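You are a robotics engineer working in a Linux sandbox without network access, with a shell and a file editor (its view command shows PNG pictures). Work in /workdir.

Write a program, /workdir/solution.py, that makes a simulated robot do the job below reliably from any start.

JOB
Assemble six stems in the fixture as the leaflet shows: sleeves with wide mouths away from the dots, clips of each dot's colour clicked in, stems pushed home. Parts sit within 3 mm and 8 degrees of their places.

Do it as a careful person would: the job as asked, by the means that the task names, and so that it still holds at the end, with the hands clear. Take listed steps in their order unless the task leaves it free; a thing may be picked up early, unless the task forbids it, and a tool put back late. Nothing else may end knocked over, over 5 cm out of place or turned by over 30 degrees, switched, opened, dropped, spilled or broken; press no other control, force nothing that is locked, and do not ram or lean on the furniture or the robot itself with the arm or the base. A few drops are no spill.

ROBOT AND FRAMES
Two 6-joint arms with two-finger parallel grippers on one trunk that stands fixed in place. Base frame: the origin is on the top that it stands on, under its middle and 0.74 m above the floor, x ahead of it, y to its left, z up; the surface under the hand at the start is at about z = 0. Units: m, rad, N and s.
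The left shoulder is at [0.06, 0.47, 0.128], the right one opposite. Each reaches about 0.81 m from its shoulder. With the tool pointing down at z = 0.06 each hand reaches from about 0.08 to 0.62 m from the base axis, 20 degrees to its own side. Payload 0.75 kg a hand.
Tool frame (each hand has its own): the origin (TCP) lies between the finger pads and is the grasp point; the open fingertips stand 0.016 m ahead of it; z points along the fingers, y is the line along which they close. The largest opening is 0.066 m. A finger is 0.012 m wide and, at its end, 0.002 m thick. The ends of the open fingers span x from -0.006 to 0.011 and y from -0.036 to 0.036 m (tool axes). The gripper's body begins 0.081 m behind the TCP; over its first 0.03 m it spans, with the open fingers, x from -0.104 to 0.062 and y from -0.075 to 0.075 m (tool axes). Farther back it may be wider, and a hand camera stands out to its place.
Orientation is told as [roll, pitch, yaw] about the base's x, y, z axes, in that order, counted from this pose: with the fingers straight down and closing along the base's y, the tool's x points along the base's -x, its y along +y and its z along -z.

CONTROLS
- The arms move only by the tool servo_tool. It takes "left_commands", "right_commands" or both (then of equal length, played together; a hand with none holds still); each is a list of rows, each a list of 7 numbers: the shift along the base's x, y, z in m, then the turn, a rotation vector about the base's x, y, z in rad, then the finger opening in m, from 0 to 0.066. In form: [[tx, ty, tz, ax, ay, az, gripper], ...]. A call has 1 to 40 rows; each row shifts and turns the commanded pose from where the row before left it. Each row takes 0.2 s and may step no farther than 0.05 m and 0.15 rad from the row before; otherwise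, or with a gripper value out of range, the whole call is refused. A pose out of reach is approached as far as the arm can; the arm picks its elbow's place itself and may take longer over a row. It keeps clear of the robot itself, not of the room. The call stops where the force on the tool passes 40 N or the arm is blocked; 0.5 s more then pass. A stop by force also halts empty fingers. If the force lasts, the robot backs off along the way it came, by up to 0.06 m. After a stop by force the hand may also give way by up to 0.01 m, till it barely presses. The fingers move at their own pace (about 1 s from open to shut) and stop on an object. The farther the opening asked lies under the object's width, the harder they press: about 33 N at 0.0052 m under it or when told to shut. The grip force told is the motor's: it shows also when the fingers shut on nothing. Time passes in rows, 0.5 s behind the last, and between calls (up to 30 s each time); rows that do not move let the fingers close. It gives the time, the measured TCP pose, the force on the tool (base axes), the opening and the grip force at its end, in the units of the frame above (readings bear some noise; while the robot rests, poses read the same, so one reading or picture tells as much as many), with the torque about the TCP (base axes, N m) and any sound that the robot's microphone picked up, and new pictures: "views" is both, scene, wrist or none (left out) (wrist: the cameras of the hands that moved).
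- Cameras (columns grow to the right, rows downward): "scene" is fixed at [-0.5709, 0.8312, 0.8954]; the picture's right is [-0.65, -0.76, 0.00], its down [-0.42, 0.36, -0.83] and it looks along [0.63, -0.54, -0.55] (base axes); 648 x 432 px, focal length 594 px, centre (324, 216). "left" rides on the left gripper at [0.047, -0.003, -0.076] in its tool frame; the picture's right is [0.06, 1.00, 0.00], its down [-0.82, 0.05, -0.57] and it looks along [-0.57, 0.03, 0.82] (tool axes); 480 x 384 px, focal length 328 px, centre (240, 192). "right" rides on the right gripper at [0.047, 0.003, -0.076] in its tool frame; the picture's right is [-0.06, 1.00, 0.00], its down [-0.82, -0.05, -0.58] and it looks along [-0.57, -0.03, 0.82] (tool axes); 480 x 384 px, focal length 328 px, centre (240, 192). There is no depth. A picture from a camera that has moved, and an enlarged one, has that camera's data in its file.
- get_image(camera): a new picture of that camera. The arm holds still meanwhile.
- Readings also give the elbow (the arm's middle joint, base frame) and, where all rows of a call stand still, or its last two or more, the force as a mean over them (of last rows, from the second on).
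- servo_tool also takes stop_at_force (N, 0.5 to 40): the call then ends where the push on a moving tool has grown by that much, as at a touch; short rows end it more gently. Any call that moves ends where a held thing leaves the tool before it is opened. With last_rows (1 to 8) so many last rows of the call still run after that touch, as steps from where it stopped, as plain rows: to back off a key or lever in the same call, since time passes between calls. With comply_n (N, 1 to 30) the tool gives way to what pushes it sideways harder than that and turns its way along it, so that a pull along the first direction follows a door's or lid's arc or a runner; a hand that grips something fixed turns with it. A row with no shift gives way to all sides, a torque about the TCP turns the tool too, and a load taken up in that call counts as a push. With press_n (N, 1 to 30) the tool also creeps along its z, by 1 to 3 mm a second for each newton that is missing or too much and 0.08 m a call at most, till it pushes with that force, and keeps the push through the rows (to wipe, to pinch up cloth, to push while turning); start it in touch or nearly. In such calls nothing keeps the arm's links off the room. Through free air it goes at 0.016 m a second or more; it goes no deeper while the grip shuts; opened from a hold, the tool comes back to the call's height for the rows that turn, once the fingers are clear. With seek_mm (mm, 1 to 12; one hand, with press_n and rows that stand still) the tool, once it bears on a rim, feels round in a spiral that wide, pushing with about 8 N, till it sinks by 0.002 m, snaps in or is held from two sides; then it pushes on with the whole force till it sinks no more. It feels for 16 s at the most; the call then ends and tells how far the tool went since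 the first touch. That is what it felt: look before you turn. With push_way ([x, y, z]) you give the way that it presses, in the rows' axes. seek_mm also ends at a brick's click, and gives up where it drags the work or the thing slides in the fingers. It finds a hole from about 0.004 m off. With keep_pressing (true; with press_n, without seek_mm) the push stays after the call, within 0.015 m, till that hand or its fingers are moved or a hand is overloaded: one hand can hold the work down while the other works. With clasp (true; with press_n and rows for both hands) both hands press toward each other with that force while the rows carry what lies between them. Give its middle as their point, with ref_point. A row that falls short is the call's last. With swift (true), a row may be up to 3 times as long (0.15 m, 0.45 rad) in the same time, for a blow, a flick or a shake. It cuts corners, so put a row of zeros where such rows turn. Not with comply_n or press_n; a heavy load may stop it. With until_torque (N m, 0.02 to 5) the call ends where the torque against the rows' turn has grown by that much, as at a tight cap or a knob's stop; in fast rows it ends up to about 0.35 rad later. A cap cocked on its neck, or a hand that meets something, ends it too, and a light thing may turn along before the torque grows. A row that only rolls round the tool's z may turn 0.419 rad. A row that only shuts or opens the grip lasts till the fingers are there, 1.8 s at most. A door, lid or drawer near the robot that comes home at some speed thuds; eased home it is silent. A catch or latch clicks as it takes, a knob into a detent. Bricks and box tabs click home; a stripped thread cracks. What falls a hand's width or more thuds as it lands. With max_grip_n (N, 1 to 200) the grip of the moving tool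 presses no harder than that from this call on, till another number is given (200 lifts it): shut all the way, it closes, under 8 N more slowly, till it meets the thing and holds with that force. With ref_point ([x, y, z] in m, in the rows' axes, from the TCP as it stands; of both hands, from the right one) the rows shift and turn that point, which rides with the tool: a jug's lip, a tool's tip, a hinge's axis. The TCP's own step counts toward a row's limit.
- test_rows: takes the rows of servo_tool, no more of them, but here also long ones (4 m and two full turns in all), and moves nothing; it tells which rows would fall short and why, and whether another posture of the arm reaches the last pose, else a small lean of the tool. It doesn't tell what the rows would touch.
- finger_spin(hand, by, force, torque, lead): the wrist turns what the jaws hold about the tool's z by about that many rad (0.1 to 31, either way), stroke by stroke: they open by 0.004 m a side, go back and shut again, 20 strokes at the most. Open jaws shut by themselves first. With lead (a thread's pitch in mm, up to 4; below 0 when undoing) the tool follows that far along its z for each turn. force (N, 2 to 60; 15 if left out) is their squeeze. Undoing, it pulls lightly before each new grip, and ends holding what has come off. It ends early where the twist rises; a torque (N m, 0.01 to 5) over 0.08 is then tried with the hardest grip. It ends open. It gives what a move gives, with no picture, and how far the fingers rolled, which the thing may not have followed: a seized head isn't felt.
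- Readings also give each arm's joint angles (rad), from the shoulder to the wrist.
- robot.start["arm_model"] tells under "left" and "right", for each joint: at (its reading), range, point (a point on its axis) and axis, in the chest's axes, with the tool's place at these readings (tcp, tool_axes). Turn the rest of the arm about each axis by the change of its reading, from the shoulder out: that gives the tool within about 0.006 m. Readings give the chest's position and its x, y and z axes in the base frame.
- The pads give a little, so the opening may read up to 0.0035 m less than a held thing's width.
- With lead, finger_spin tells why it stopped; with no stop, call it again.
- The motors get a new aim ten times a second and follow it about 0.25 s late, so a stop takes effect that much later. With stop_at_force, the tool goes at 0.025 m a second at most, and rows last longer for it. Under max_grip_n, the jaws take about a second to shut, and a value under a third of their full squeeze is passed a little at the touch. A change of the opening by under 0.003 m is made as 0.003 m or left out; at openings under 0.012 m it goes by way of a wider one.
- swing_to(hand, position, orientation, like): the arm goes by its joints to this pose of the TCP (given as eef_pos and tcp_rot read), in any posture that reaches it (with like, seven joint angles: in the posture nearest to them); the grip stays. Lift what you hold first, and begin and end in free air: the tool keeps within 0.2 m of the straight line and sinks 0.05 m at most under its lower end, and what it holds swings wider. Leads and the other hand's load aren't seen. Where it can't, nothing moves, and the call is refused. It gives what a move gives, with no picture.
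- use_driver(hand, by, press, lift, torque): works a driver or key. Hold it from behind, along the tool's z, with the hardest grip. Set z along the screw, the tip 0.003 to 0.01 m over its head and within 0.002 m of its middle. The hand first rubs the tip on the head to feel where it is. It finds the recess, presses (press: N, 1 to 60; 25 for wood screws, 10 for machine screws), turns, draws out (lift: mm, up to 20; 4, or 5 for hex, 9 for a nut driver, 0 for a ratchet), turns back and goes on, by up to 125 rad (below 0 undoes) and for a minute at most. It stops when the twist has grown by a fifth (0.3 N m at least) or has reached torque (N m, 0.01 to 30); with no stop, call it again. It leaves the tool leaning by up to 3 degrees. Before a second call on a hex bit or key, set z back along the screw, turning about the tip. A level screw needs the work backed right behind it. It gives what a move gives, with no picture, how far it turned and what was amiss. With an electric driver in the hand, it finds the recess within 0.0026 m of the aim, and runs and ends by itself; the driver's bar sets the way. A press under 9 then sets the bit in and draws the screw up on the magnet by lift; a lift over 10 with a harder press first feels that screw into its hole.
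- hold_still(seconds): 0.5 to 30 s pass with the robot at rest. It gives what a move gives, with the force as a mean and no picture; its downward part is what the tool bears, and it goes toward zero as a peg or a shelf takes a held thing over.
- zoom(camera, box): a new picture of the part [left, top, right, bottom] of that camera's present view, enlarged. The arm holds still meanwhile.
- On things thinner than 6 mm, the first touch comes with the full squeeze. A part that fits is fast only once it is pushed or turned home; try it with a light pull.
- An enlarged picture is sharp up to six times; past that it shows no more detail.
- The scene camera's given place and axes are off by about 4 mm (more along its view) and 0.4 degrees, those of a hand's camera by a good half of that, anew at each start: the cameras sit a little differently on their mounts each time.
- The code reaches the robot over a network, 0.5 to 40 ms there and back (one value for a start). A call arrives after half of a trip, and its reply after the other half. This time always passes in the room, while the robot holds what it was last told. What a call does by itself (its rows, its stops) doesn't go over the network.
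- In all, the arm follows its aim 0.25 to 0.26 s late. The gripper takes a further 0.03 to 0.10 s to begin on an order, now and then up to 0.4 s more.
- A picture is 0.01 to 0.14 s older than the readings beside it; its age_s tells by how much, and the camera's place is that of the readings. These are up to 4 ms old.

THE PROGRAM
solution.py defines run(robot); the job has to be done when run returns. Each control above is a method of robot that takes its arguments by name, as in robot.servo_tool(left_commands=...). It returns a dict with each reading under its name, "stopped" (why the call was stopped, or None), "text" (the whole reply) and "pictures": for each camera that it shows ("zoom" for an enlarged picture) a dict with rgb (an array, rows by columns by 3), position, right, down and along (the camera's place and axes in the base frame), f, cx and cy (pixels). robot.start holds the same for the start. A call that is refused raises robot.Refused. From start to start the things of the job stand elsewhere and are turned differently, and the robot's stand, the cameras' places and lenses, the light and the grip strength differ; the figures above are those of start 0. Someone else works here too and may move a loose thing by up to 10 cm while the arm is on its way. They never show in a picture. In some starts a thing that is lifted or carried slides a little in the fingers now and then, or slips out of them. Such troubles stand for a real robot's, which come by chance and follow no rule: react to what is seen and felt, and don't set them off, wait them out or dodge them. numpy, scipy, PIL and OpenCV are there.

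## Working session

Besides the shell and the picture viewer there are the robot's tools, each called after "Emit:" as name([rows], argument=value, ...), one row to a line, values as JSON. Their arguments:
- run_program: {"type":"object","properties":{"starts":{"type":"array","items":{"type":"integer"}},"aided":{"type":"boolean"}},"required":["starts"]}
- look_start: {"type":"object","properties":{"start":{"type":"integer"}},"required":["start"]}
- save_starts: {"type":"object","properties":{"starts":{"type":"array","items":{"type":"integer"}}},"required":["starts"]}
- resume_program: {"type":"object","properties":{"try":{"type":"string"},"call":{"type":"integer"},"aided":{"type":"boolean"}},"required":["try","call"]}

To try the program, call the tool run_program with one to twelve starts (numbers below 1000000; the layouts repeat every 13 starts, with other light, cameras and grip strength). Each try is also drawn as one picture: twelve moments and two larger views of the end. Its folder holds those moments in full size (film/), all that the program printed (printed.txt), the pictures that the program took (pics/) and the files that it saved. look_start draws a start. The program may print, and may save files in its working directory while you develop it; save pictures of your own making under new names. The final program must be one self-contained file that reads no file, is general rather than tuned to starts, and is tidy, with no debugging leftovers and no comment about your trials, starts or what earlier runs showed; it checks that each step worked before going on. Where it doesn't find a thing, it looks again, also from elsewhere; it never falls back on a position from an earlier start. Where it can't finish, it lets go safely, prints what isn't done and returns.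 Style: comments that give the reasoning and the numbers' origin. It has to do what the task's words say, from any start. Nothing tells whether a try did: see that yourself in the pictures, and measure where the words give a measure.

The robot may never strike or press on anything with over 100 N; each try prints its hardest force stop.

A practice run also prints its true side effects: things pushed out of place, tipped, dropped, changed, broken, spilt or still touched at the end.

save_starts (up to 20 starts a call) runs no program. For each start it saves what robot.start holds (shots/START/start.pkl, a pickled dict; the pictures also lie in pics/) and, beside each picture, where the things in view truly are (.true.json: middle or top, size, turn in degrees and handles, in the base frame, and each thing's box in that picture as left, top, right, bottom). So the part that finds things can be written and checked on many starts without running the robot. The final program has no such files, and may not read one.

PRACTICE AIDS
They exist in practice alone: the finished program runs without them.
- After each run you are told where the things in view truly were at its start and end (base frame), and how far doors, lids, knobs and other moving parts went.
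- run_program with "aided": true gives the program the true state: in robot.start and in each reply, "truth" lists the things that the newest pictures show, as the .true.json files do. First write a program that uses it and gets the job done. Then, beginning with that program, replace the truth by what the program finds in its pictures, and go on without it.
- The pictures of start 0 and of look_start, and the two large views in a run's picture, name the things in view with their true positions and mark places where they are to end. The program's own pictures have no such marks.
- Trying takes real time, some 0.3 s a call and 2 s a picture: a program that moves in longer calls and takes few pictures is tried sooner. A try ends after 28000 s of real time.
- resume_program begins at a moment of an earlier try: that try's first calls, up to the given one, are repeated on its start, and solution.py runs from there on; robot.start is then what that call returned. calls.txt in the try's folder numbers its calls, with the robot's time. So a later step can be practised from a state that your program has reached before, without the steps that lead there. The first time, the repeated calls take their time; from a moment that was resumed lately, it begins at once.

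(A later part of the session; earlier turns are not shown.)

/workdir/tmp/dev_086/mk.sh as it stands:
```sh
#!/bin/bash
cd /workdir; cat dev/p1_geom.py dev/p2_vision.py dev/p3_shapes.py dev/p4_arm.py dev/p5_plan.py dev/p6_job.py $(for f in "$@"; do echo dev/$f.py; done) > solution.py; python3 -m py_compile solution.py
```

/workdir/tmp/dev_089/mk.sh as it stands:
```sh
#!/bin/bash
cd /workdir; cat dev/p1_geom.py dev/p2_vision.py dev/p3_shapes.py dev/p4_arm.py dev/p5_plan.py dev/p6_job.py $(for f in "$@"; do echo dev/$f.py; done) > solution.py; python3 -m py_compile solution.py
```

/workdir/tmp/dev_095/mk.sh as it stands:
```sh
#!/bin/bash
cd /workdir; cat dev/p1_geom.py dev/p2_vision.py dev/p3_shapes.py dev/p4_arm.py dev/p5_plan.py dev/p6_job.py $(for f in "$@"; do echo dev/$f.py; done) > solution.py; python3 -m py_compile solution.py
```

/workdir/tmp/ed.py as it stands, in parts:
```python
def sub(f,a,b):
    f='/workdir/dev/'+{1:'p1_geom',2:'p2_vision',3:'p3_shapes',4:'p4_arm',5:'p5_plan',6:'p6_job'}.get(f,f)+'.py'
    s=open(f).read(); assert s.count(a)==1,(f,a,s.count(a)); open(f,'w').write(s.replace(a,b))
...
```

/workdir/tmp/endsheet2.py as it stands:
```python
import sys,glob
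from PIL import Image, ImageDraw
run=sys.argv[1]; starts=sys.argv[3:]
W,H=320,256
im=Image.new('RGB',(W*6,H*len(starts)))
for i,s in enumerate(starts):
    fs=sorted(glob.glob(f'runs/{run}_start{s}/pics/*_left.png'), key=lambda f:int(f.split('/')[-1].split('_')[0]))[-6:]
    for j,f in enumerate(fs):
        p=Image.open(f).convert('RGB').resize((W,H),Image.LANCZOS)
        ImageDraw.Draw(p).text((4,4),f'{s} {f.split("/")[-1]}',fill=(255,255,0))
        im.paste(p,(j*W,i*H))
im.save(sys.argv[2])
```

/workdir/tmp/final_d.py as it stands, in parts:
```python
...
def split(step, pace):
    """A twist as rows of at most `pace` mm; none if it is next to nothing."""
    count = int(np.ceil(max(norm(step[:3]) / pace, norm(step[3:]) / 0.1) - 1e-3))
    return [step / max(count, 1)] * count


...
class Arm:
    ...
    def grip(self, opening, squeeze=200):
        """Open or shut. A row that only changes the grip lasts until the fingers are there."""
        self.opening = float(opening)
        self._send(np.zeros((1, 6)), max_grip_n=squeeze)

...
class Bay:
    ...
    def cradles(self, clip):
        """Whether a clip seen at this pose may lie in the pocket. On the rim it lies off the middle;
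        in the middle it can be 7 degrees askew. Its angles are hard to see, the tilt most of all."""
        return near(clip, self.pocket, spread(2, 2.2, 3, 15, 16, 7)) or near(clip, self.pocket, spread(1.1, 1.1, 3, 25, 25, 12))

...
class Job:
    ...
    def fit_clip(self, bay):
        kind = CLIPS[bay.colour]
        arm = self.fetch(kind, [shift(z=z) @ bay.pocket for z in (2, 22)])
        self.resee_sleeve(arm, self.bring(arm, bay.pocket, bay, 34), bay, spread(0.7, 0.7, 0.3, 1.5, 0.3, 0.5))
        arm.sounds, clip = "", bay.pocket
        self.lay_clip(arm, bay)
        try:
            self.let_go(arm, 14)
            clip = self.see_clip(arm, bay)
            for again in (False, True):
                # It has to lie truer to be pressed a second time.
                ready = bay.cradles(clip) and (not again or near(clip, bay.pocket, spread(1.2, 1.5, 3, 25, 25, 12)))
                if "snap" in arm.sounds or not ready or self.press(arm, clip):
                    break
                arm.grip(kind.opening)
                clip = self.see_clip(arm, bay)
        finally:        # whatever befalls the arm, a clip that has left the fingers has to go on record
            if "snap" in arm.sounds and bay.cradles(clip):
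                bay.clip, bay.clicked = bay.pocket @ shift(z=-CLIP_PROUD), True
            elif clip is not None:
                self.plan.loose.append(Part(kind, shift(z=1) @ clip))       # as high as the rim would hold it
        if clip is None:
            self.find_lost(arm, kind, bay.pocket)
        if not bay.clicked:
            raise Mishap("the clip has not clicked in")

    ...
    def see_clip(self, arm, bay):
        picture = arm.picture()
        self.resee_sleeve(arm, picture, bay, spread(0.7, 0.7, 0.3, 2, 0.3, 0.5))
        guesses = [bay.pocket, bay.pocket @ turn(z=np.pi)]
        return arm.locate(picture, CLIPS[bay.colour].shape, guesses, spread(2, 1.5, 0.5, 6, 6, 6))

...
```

View /workdir/tmp/a.png

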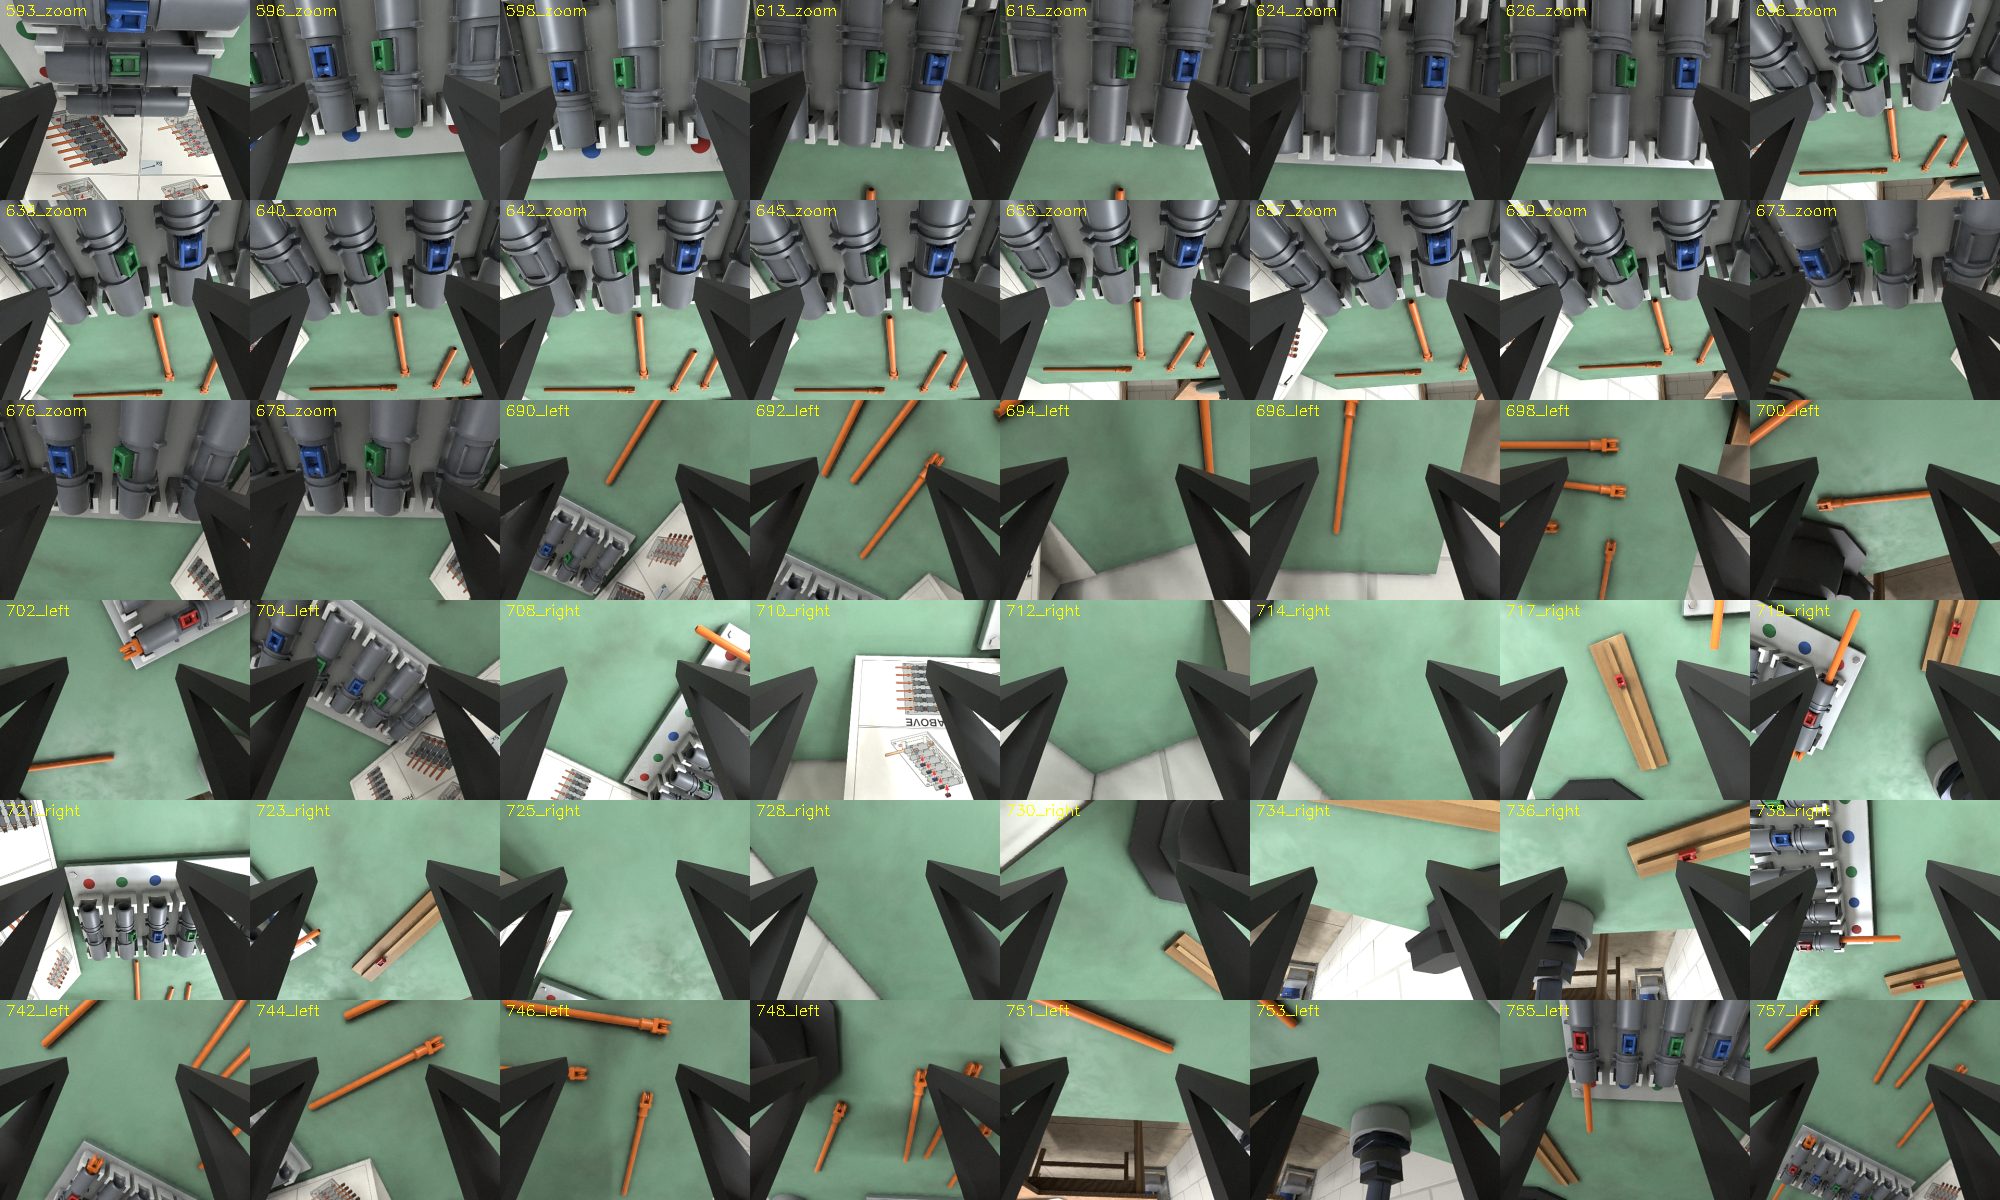

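```bash
cd /workdir; python - <<'E'
import cv2,numpy as np,glob
T=[]
for n in (534,537,547,561,565,569,571,583,587,590,596,613):
    f=glob.glob(f'runs/099_start545/pics/{n}_*.png')[0]
    im=cv2.resize(cv2.convertScaleAbs(cv2.imread(f),alpha=1.3),(480,384),interpolation=cv2.INTER_AREA); cv2.putText(im,f.split('/')[-1][:-4],(5,15),0,.5,(0,255,255),1); T.append(im)
cv2.imwrite('tmp/a.png',np.vstack([np.hstack(T[i:i+4]) for i in range(0,len(T),4)]))
E
sed -n '/    def look_for/,/    def prepare/p' dev/p6_job.py; sed -n '/    def scan/,/    def survey/p' dev/p6_job.py
```

```text
    def look_for(self, arm, kind, point):
        picture = self.view(arm, point, 300)
        if picture:
            self.scan(arm, picture, [kind])

    def find_lost(self, arm, kind, *places):
        """Look for a part that has left the fingers at one of these poses. Unless it turns up on
        the table, it may have come to rest on the fixture below."""
        known, sightings = len(self.plan.loose), []
        for place in places:
            self.look_for(arm, kind, place[:3, 3] * (1, 1, 0))
            if len(self.plan.loose) > known:
                return
        for place in places:
            picture = self.by_fixture(kind, place) and self.view(arm, level(place, SEAT)[:3, 3], 220)
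            for guess in self.perches(arm, picture, kind, place) if picture and self.see_fixture(arm, picture) else []:
                # The first fit begins too far off to tell which side is up.
                for loose in (spread(10, 10, 4, 10, 6, 8), spread(4, 2, 3, 12, 4, 3)):
                    sightings.append(self.identify(arm, picture, Part(kind, guess), loose))
                    guess = sightings[-1].pose
        sightings = [sighting for sighting in sightings if sighting.score > ENOUGH
                     and not (kind is SLEEVE and any(bay.explains(sighting.pose) for bay in self.bays))]
        if sightings:
            self.plan.loose.append(Part(kind, max(sightings, key=lambda sighting: sighting.merit).pose))

    def by_fixture(self, kind, place):
        return clearance(level(place, 0)[None, :3, 3], self.plan.bench[:1])[0] < kind.length / 2

    def perches(self, arm, picture, kind, place):
        """How a part may lie on the fixture below this pose: at any of its levels. A sleeve may also
        roll into the groove between two others, or lean from the posts or the plate down to the table."""
        guesses = [level(place, z) @ kind.rests[0] for z in (PLATE, BEAM, POSTS, SEAT + SLEEVE_AXIS)]
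        if kind is SLEEVE:
            guesses.append(shift(round(place[0, 3] / PITCH) * PITCH, place[1, 3], SEAT + 14.5) @ turn(z=90 * DEG))
            guesses += [level(place, 20) @ shift(30 * end) @ kind.rests[0] @ turn(y=22 * end * DEG) for end in (-1, 1)]
            # Both are grey, so its patch shows only where the fixture's is left out.
            corners = [corner for _, low, high in self.plan.bench[:2] for corner in product(*zip(low, high))]
            patches = picture.without(apply(inv(arm.camera), corners)).patches(arm.camera, "grey", kind.length, kind.width, 20)
            guesses += [patch for patch in patches if abs(patch[0, 3]) < 150 and self.by_fixture(kind, patch)]
        return guesses

    def search(self, kind):
        """Look the table over again until a part of this kind turns up, each time from
        other viewpoints."""
        self.searches += 1
        if self.searches > SEARCHES:
            raise Mishap(f"no {kind.name} is to be found")
        offset, distance = ((0, 340), (70, 270), (-70, 270))[self.searches % 3]
        for arm in sorted(self.arms, key=lambda arm: arm is not self.busy):
            for point in self.spots(arm) + [np.array([0, DOT_Y, PLATE])]:
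                picture = self.view(arm, point + (offset, offset / 2, 0), distance)
                if picture:
                    self.scan(arm, picture, [kind])
                if any(part.kind is kind for part in self.plan.loose):
                    return

    def prepare(self):
    def scan(self, arm, picture, kinds):
        """Add the parts of these kinds that lie about in this picture to the list."""
        plan = self.plan
        for bay in self.bays:
            if bay.stem is not None:
                picture.cover(apply(inv(arm.camera) @ bay.stem, [(-112, -9, 0), (112, -9, 0), (112, 9, 0), (-112, 9, 0)]))
        for kind in kinds:
            for patch in picture.patches(arm.camera, kind.shape.colour, kind.length, kind.width, kind.rests[0][2, 3])[:8]:
                part = self.part_at(arm, picture, kind, patch)
                if part is None:
                    continue
                best = self.identify(arm, arm.picture(part.pose[:3, 3]) if part.small else picture, part,
                                     spread(2 + kind.length / 30, 3, 0.3, 0.5, 0.3, 1 + 200 / kind.length))
                found = Part(kind, best.pose, part.floor, best.score * best.whole)
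                same = [other for other in plan.loose if other.kind is kind and
                        (np.abs(apply(inv(other.frame), found.pose[:3, 3])[:2]) < (kind.length * 0.7 + 8, 20)).all()]
                if best.score > ENOUGH and best.whole > 0.6 and all(other.score < found.score for other in same):
                    plan.loose = [other for other in plan.loose if other not in same] + [found]

    def survey(self, arm):
```

View /workdir/tmp/a.png

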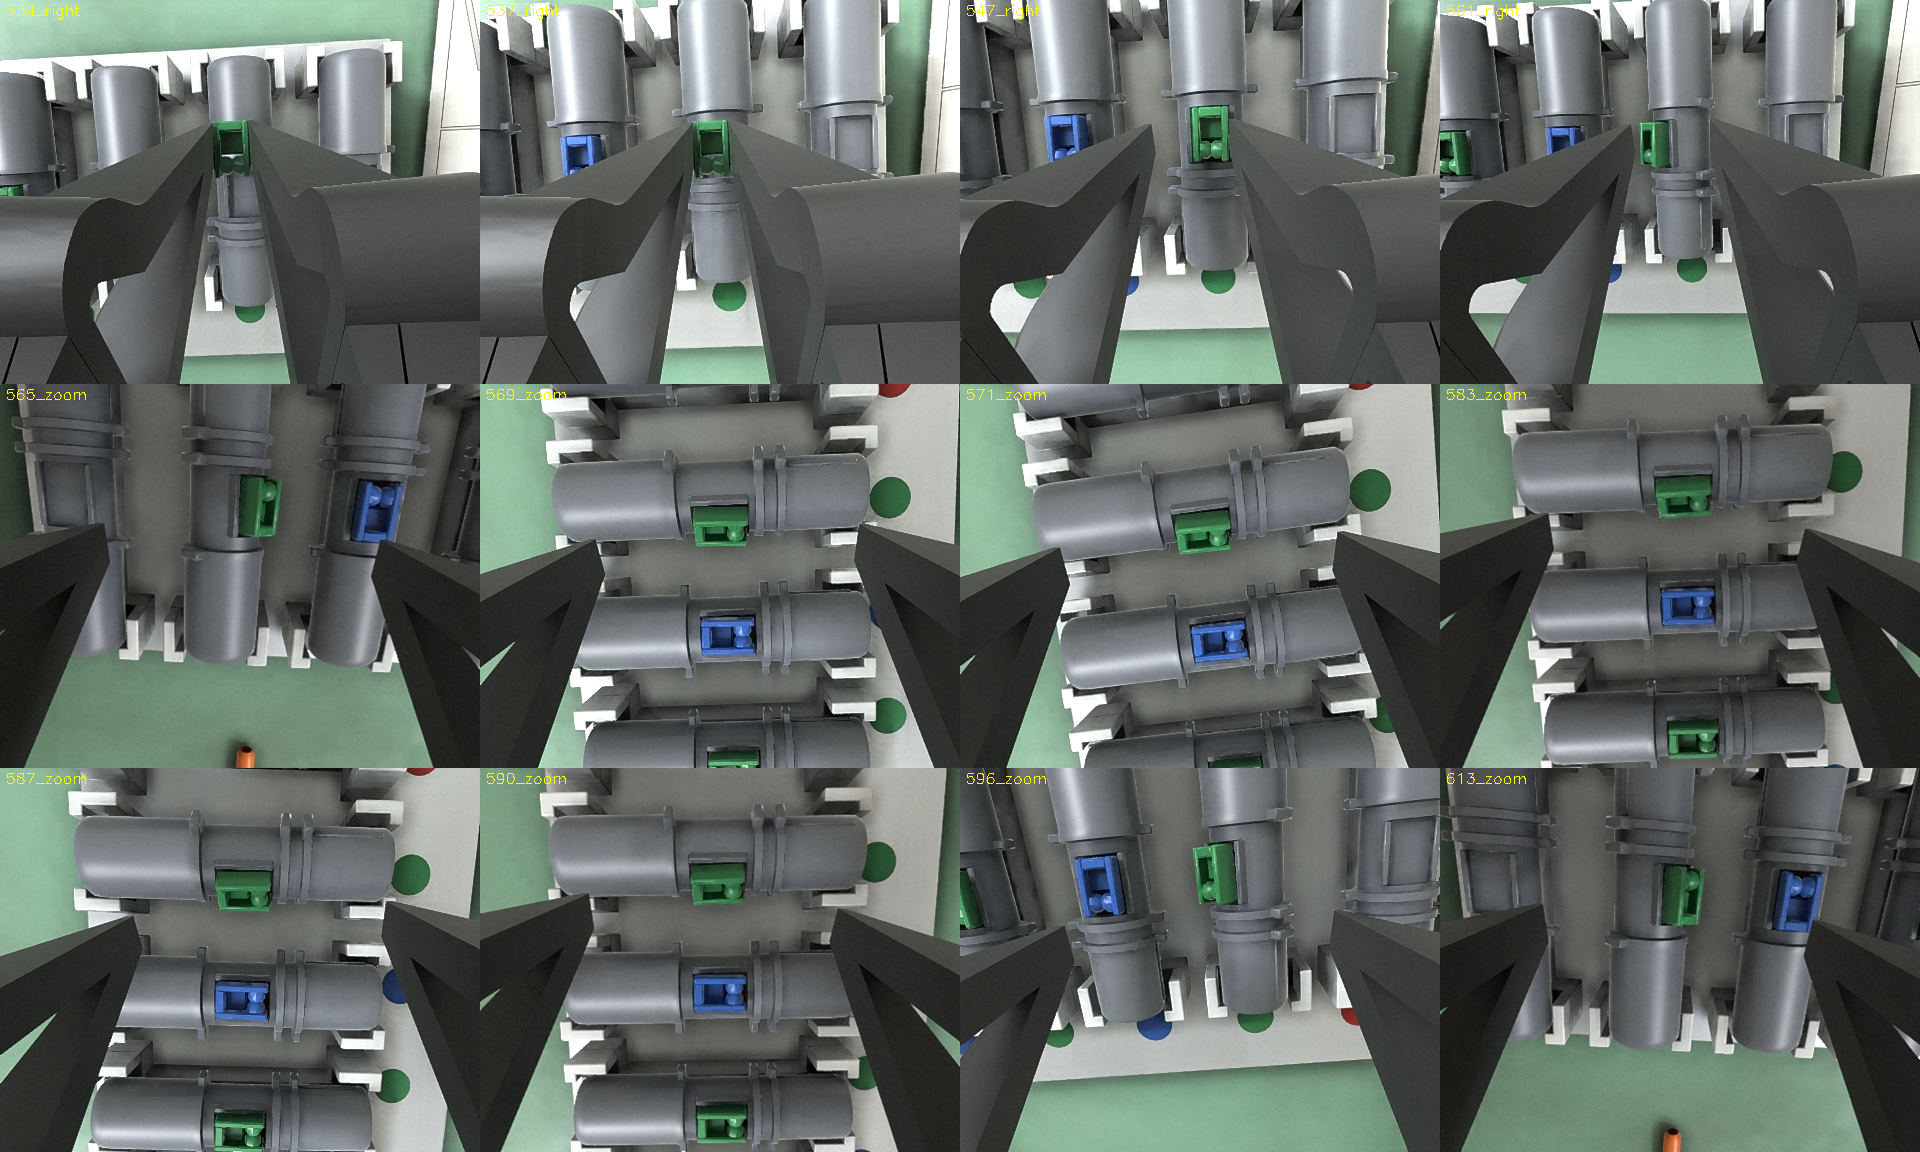

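```bash
cd /workdir/tmp; cp -r ../dev dev_099; cat > e100.py <<'E'
from ed import *
sub(6,'''                arm.grip(kind.opening)
                clip = self.see_clip(arm, bay)
        finally:''','''                arm.grip(kind.opening)
                clip = self.see_clip(arm, bay)
                bay.suspect = not bay.cradles(clip)     # a press that has moved the clip aside may have rolled the sleeve
        finally:''')
E
python e100.py; cd ..; dev/mk.sh hooks; grep -n "ENOUGH =" dev/*.py; grep -n "def near" -A6 dev/p1_geom.py
```

```text
dev/p4_arm.py:25:ENOUGH = 0.45       # a thing that is there scores 0.55 or more, a chance fit under 0.4
87:def near(seen, wanted, limits):
88-    return seen is not None and bool((np.abs(twist(inv(wanted) @ seen)) < limits).all())
89-
90-
91-def norm(v):
92-    return float(np.linalg.norm(v))
93-
```

Emit:
run_program(starts=[545])

```text
start 545: the program ran to its end; ended at 1253 s after 840 calls; force stops 0; side effects: none; picture: runs/100_start545/film.png
truly, at the start (base frame, m): large grey sleeve middle [0.16, 0.09, 0.013], turned 22.0 degrees; thick orange stem middle [0.232, 0.296, 0.006], turned -92.0 degrees; large grey sleeve middle [0.21, -0.442, 0.013], turned -69.0 degrees; thick orange stem middle [0.286, 0.333, 0.006], turned -87.0 degrees; large grey sleeve middle [0.442, -0.167, 0.013], turned 39.0 degrees; thick orange stem middle [0.131, 0.272, 0.006], turned -109.0 degrees; large grey sleeve middle [0.382, -0.389, 0.013], turned 80.0 degrees; thick orange stem middle [0.342, 0.347, 0.006], turned -94.0 degrees; large grey sleeve middle [0.515, -0.35, 0.013], turned 2.0 degrees; thick orange stem middle [0.419, 0.236, 0.006], turned -90.0 degrees; large grey sleeve middle [0.479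, -0.439, 0.013], turned -148.0 degrees; thick orange stem middle [0.55, 0.423, 0.006], turned -7.0 degrees; clip board middle [0.146, -0.231, 0.008], turned -73.0 degrees; cordless inspection lamp middle [0.101, 0.739, 0.238], turned -145.0 degrees; leaflet middle [0.628, -0.051, 0.133], turned -94.0 degrees
truly, at the end (base frame, m): large grey sleeve middle [0.245, 0.001, 0.043], turned -90.0 degrees; thick orange stem middle [0.244, -0.031, 0.04], turned -90.0 degrees; large grey sleeve middle [0.485, 0.001, 0.043], turned -90.0 degrees; thick orange stem middle [0.292, -0.031, 0.04], turned -90.0 degrees; large grey sleeve middle [0.293, 0.001, 0.043], turned -90.0 degrees; thick orange stem middle [0.485, -0.032, 0.04], turned -90.0 degrees; large grey sleeve middle [0.438, 0.001, 0.043], turned -90.0 degrees; thick orange stem middle [0.437, -0.032, 0.04], turned -90.0 degrees; large grey sleeve middle [0.342, 0.001, 0.043], turned -90.0 degrees; thick orange stem middle [0.39, -0.032, 0.04], turned -90.0 degrees; large grey sleeve middle [0.39, 0.001, 0.043], turned -90.0 degrees; thick orange stem middle [0.341, -0.031, 0.04], turned -90.0 degrees; red clip middle [0.245, -0.002, 0.055], turned -90.0 degrees; blue clip middle [0.293, -0.002, 0.055], turned -91.0 degrees; red clip middle [0.485, -0.002, 0.055], turned -91.0 degrees; clip board middle [0.146, -0.231, 0.008], turned -73.0 degrees
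All six stems are assembled.
```

```bash
cd /workdir; cp tmp/dev_099/p6_job.py dev/p6_job.py; cp tmp/final_d.py solution.py; python -m py_compile solution.py; cmp solution.py runs/099_start547/solution.py && cmp solution.py runs/098_start524/solution.py && echo "identical to the tried file"; grep -c "pickle\|hooks" solution.py; python tmp/endsheet2.py 099 /workdir/tmp/s1.png 536 537 538 539; python tmp/endsheet2.py 099 /workdir/tmp/s2.png 540 541 542 543; python tmp/endsheet2.py 099 /workdir/tmp/s3.png 544 546 547; cat runs/09[89]_start*/printed.txt | sed 's/^Bay [0-9]: //' | sort | uniq -c | sort -rn
```

```text
identical to the tried file
0
     23 All six stems are assembled.
      8 the sleeve does not sit in its cradle.
      8 the fingers did not close on the green clip.
      6 the right arm did not get there.
      6 the clip has not clicked in.
      4 the stem is stuck.
      4 the sleeve has slipped out.
      2 the stem has slipped out.
      1 the stem is not home.
      1 the sleeve is caught on the posts.
      1 the sleeve has turned in the fingers.
      1 the left arm was stopped.
      1 the left arm did not get there.
      1 the green clip has slipped out.
      1 the fingers did not close on the blue clip.
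      1 no sleeve can be taken.
      1 no green clip is to be found.
      1 Not done: bay 1 (last check), bay 2 (stem, last check), bay 3 (stem, last check), bay 4 (stem, last check), bay 5 (clip, stem, last check), bay 6 (clip, stem, last check).
      1 Giving up: bay 5 can't be finished.
```

View /workdir/tmp/s1.png

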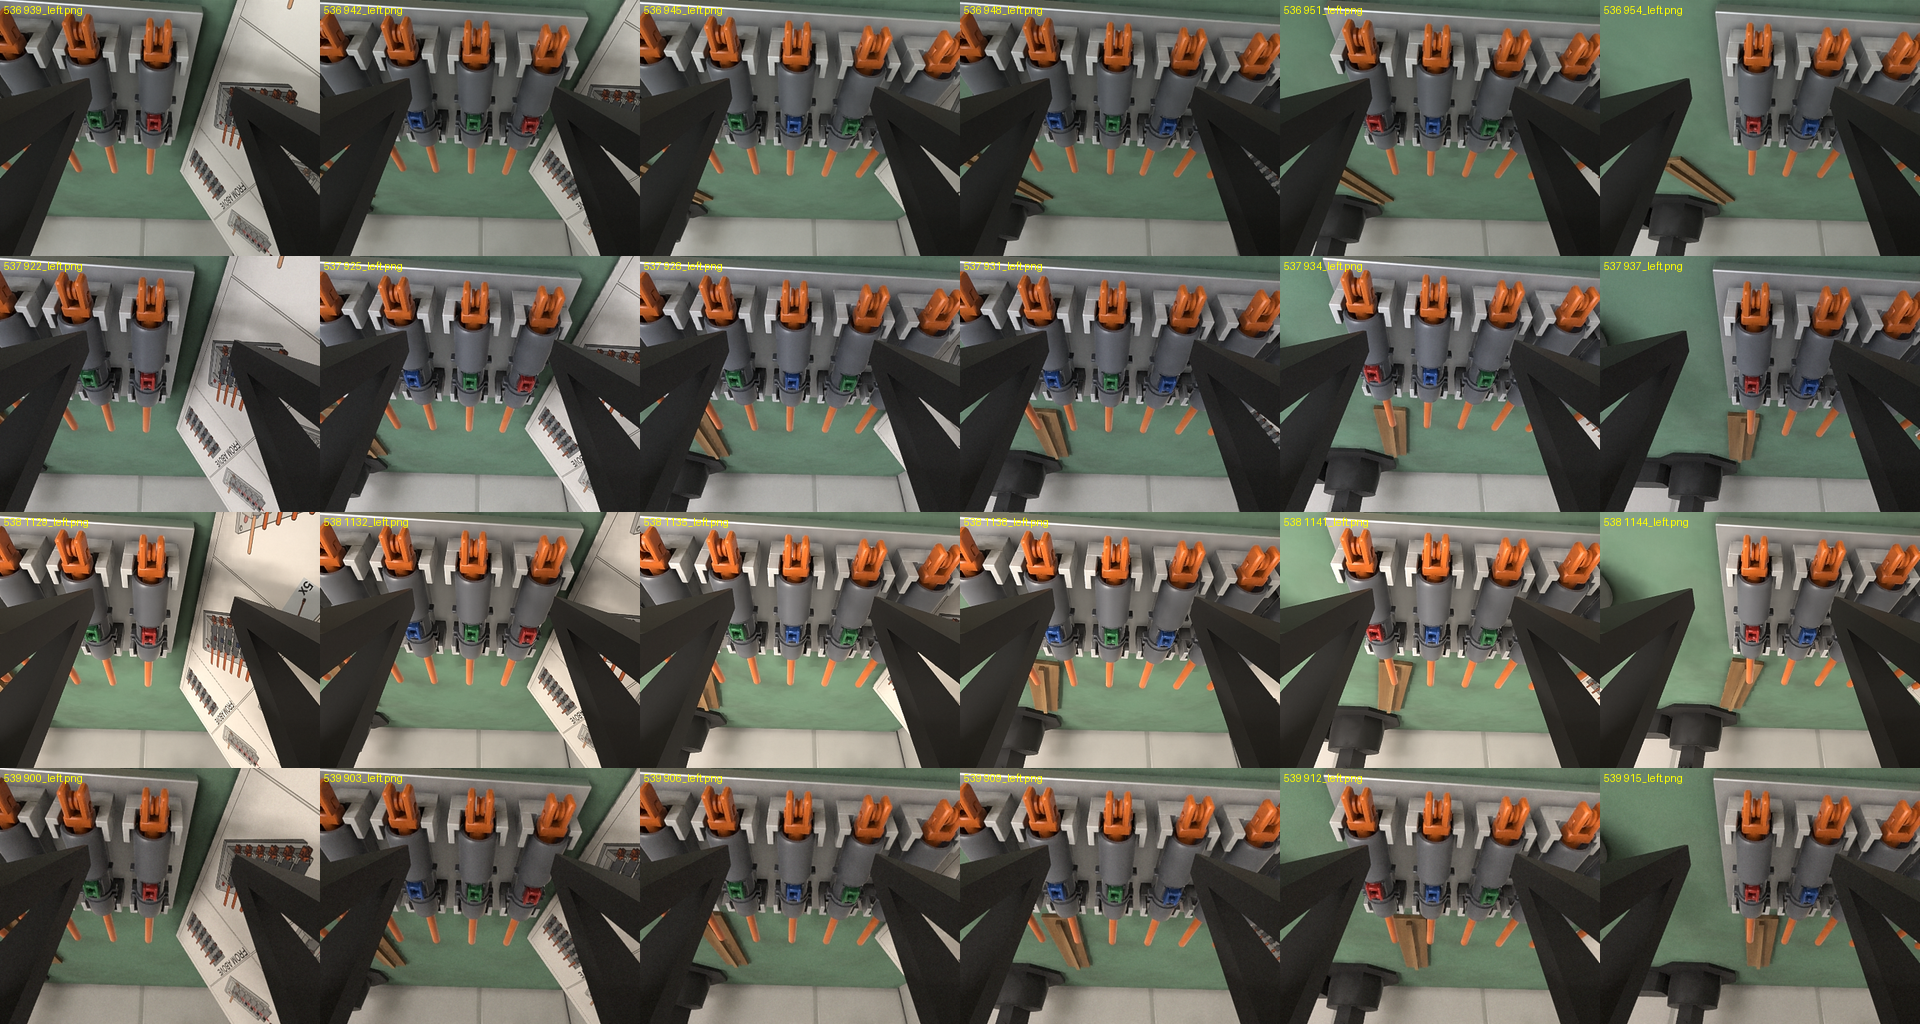

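View /workdir/tmp/s2.png

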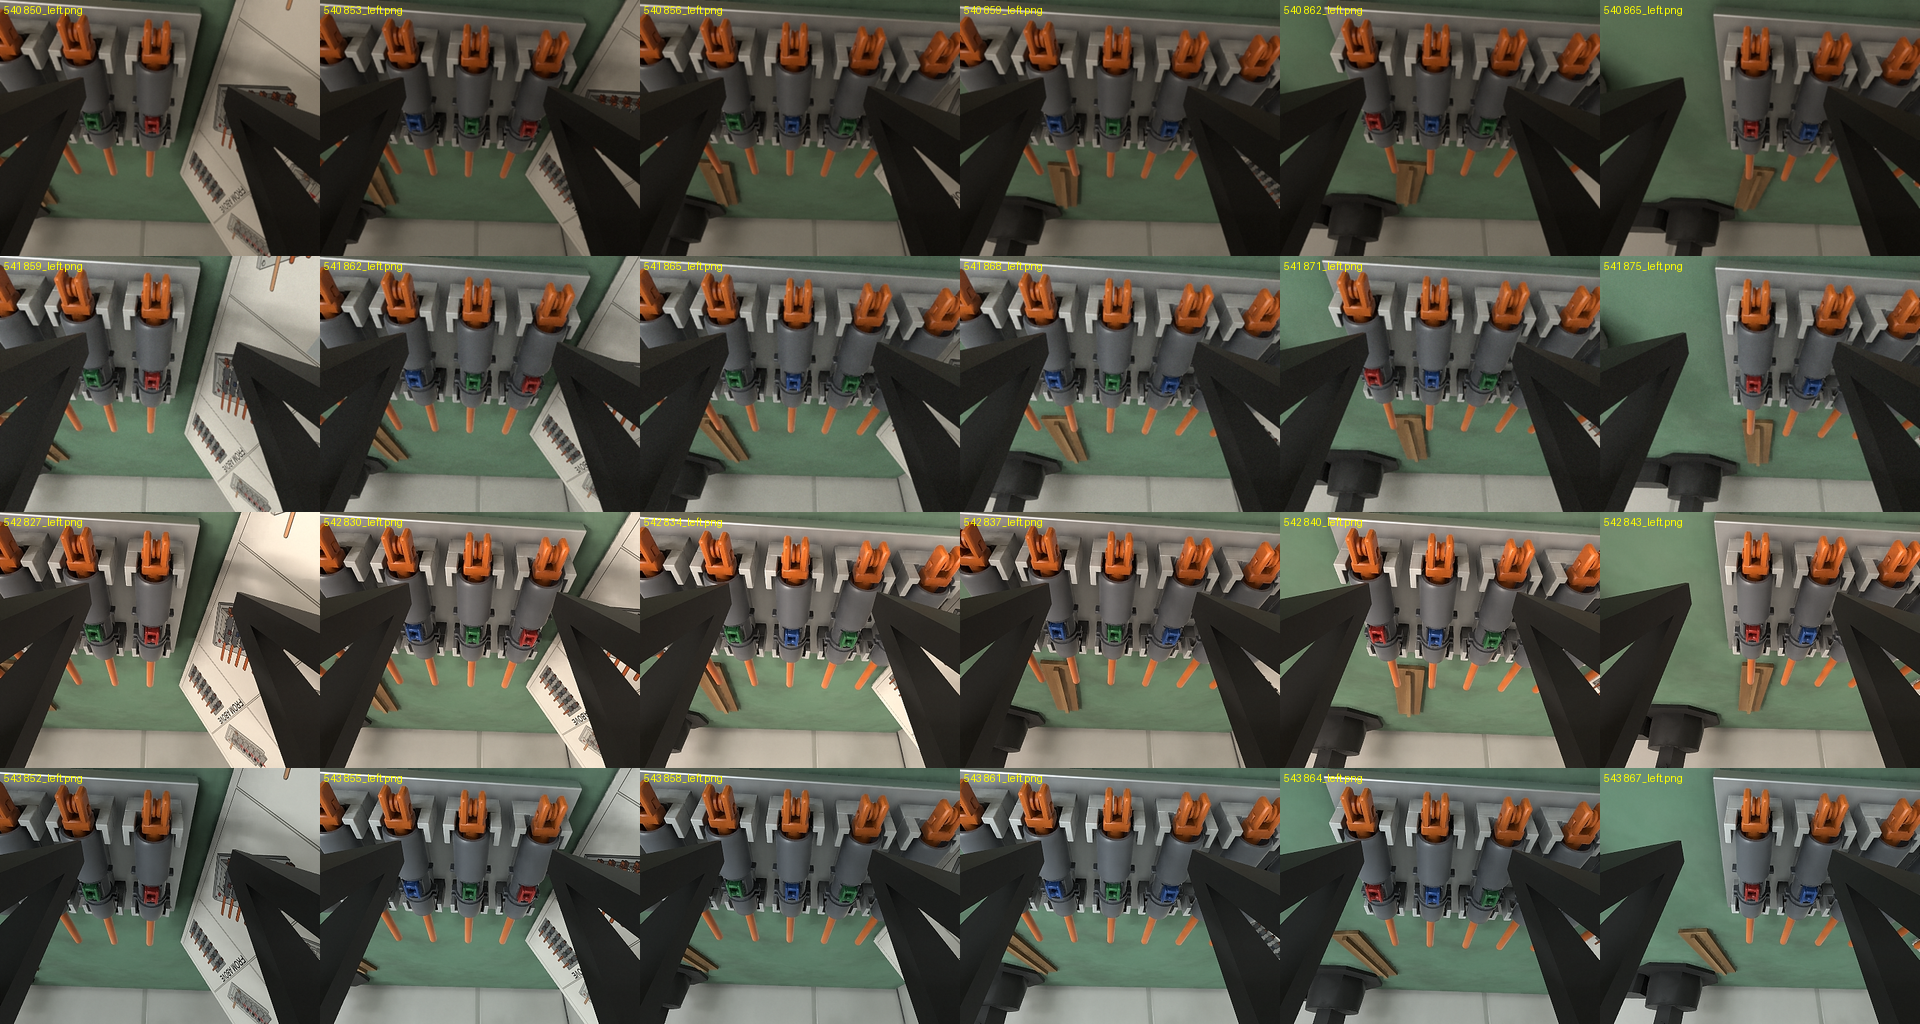

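View /workdir/tmp/s3.png

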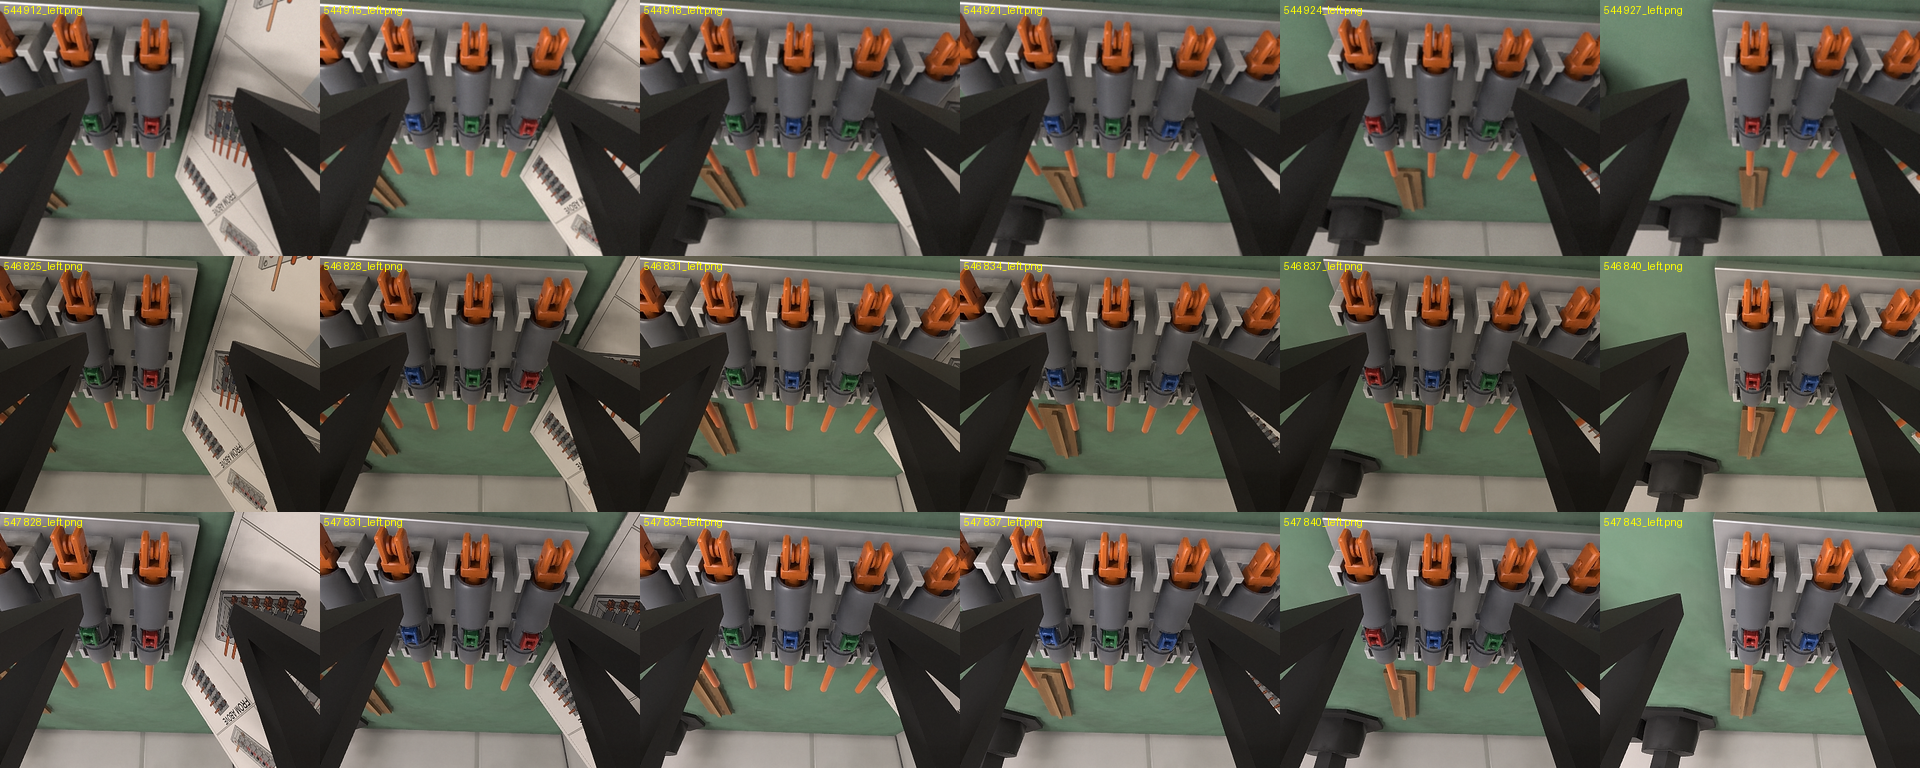

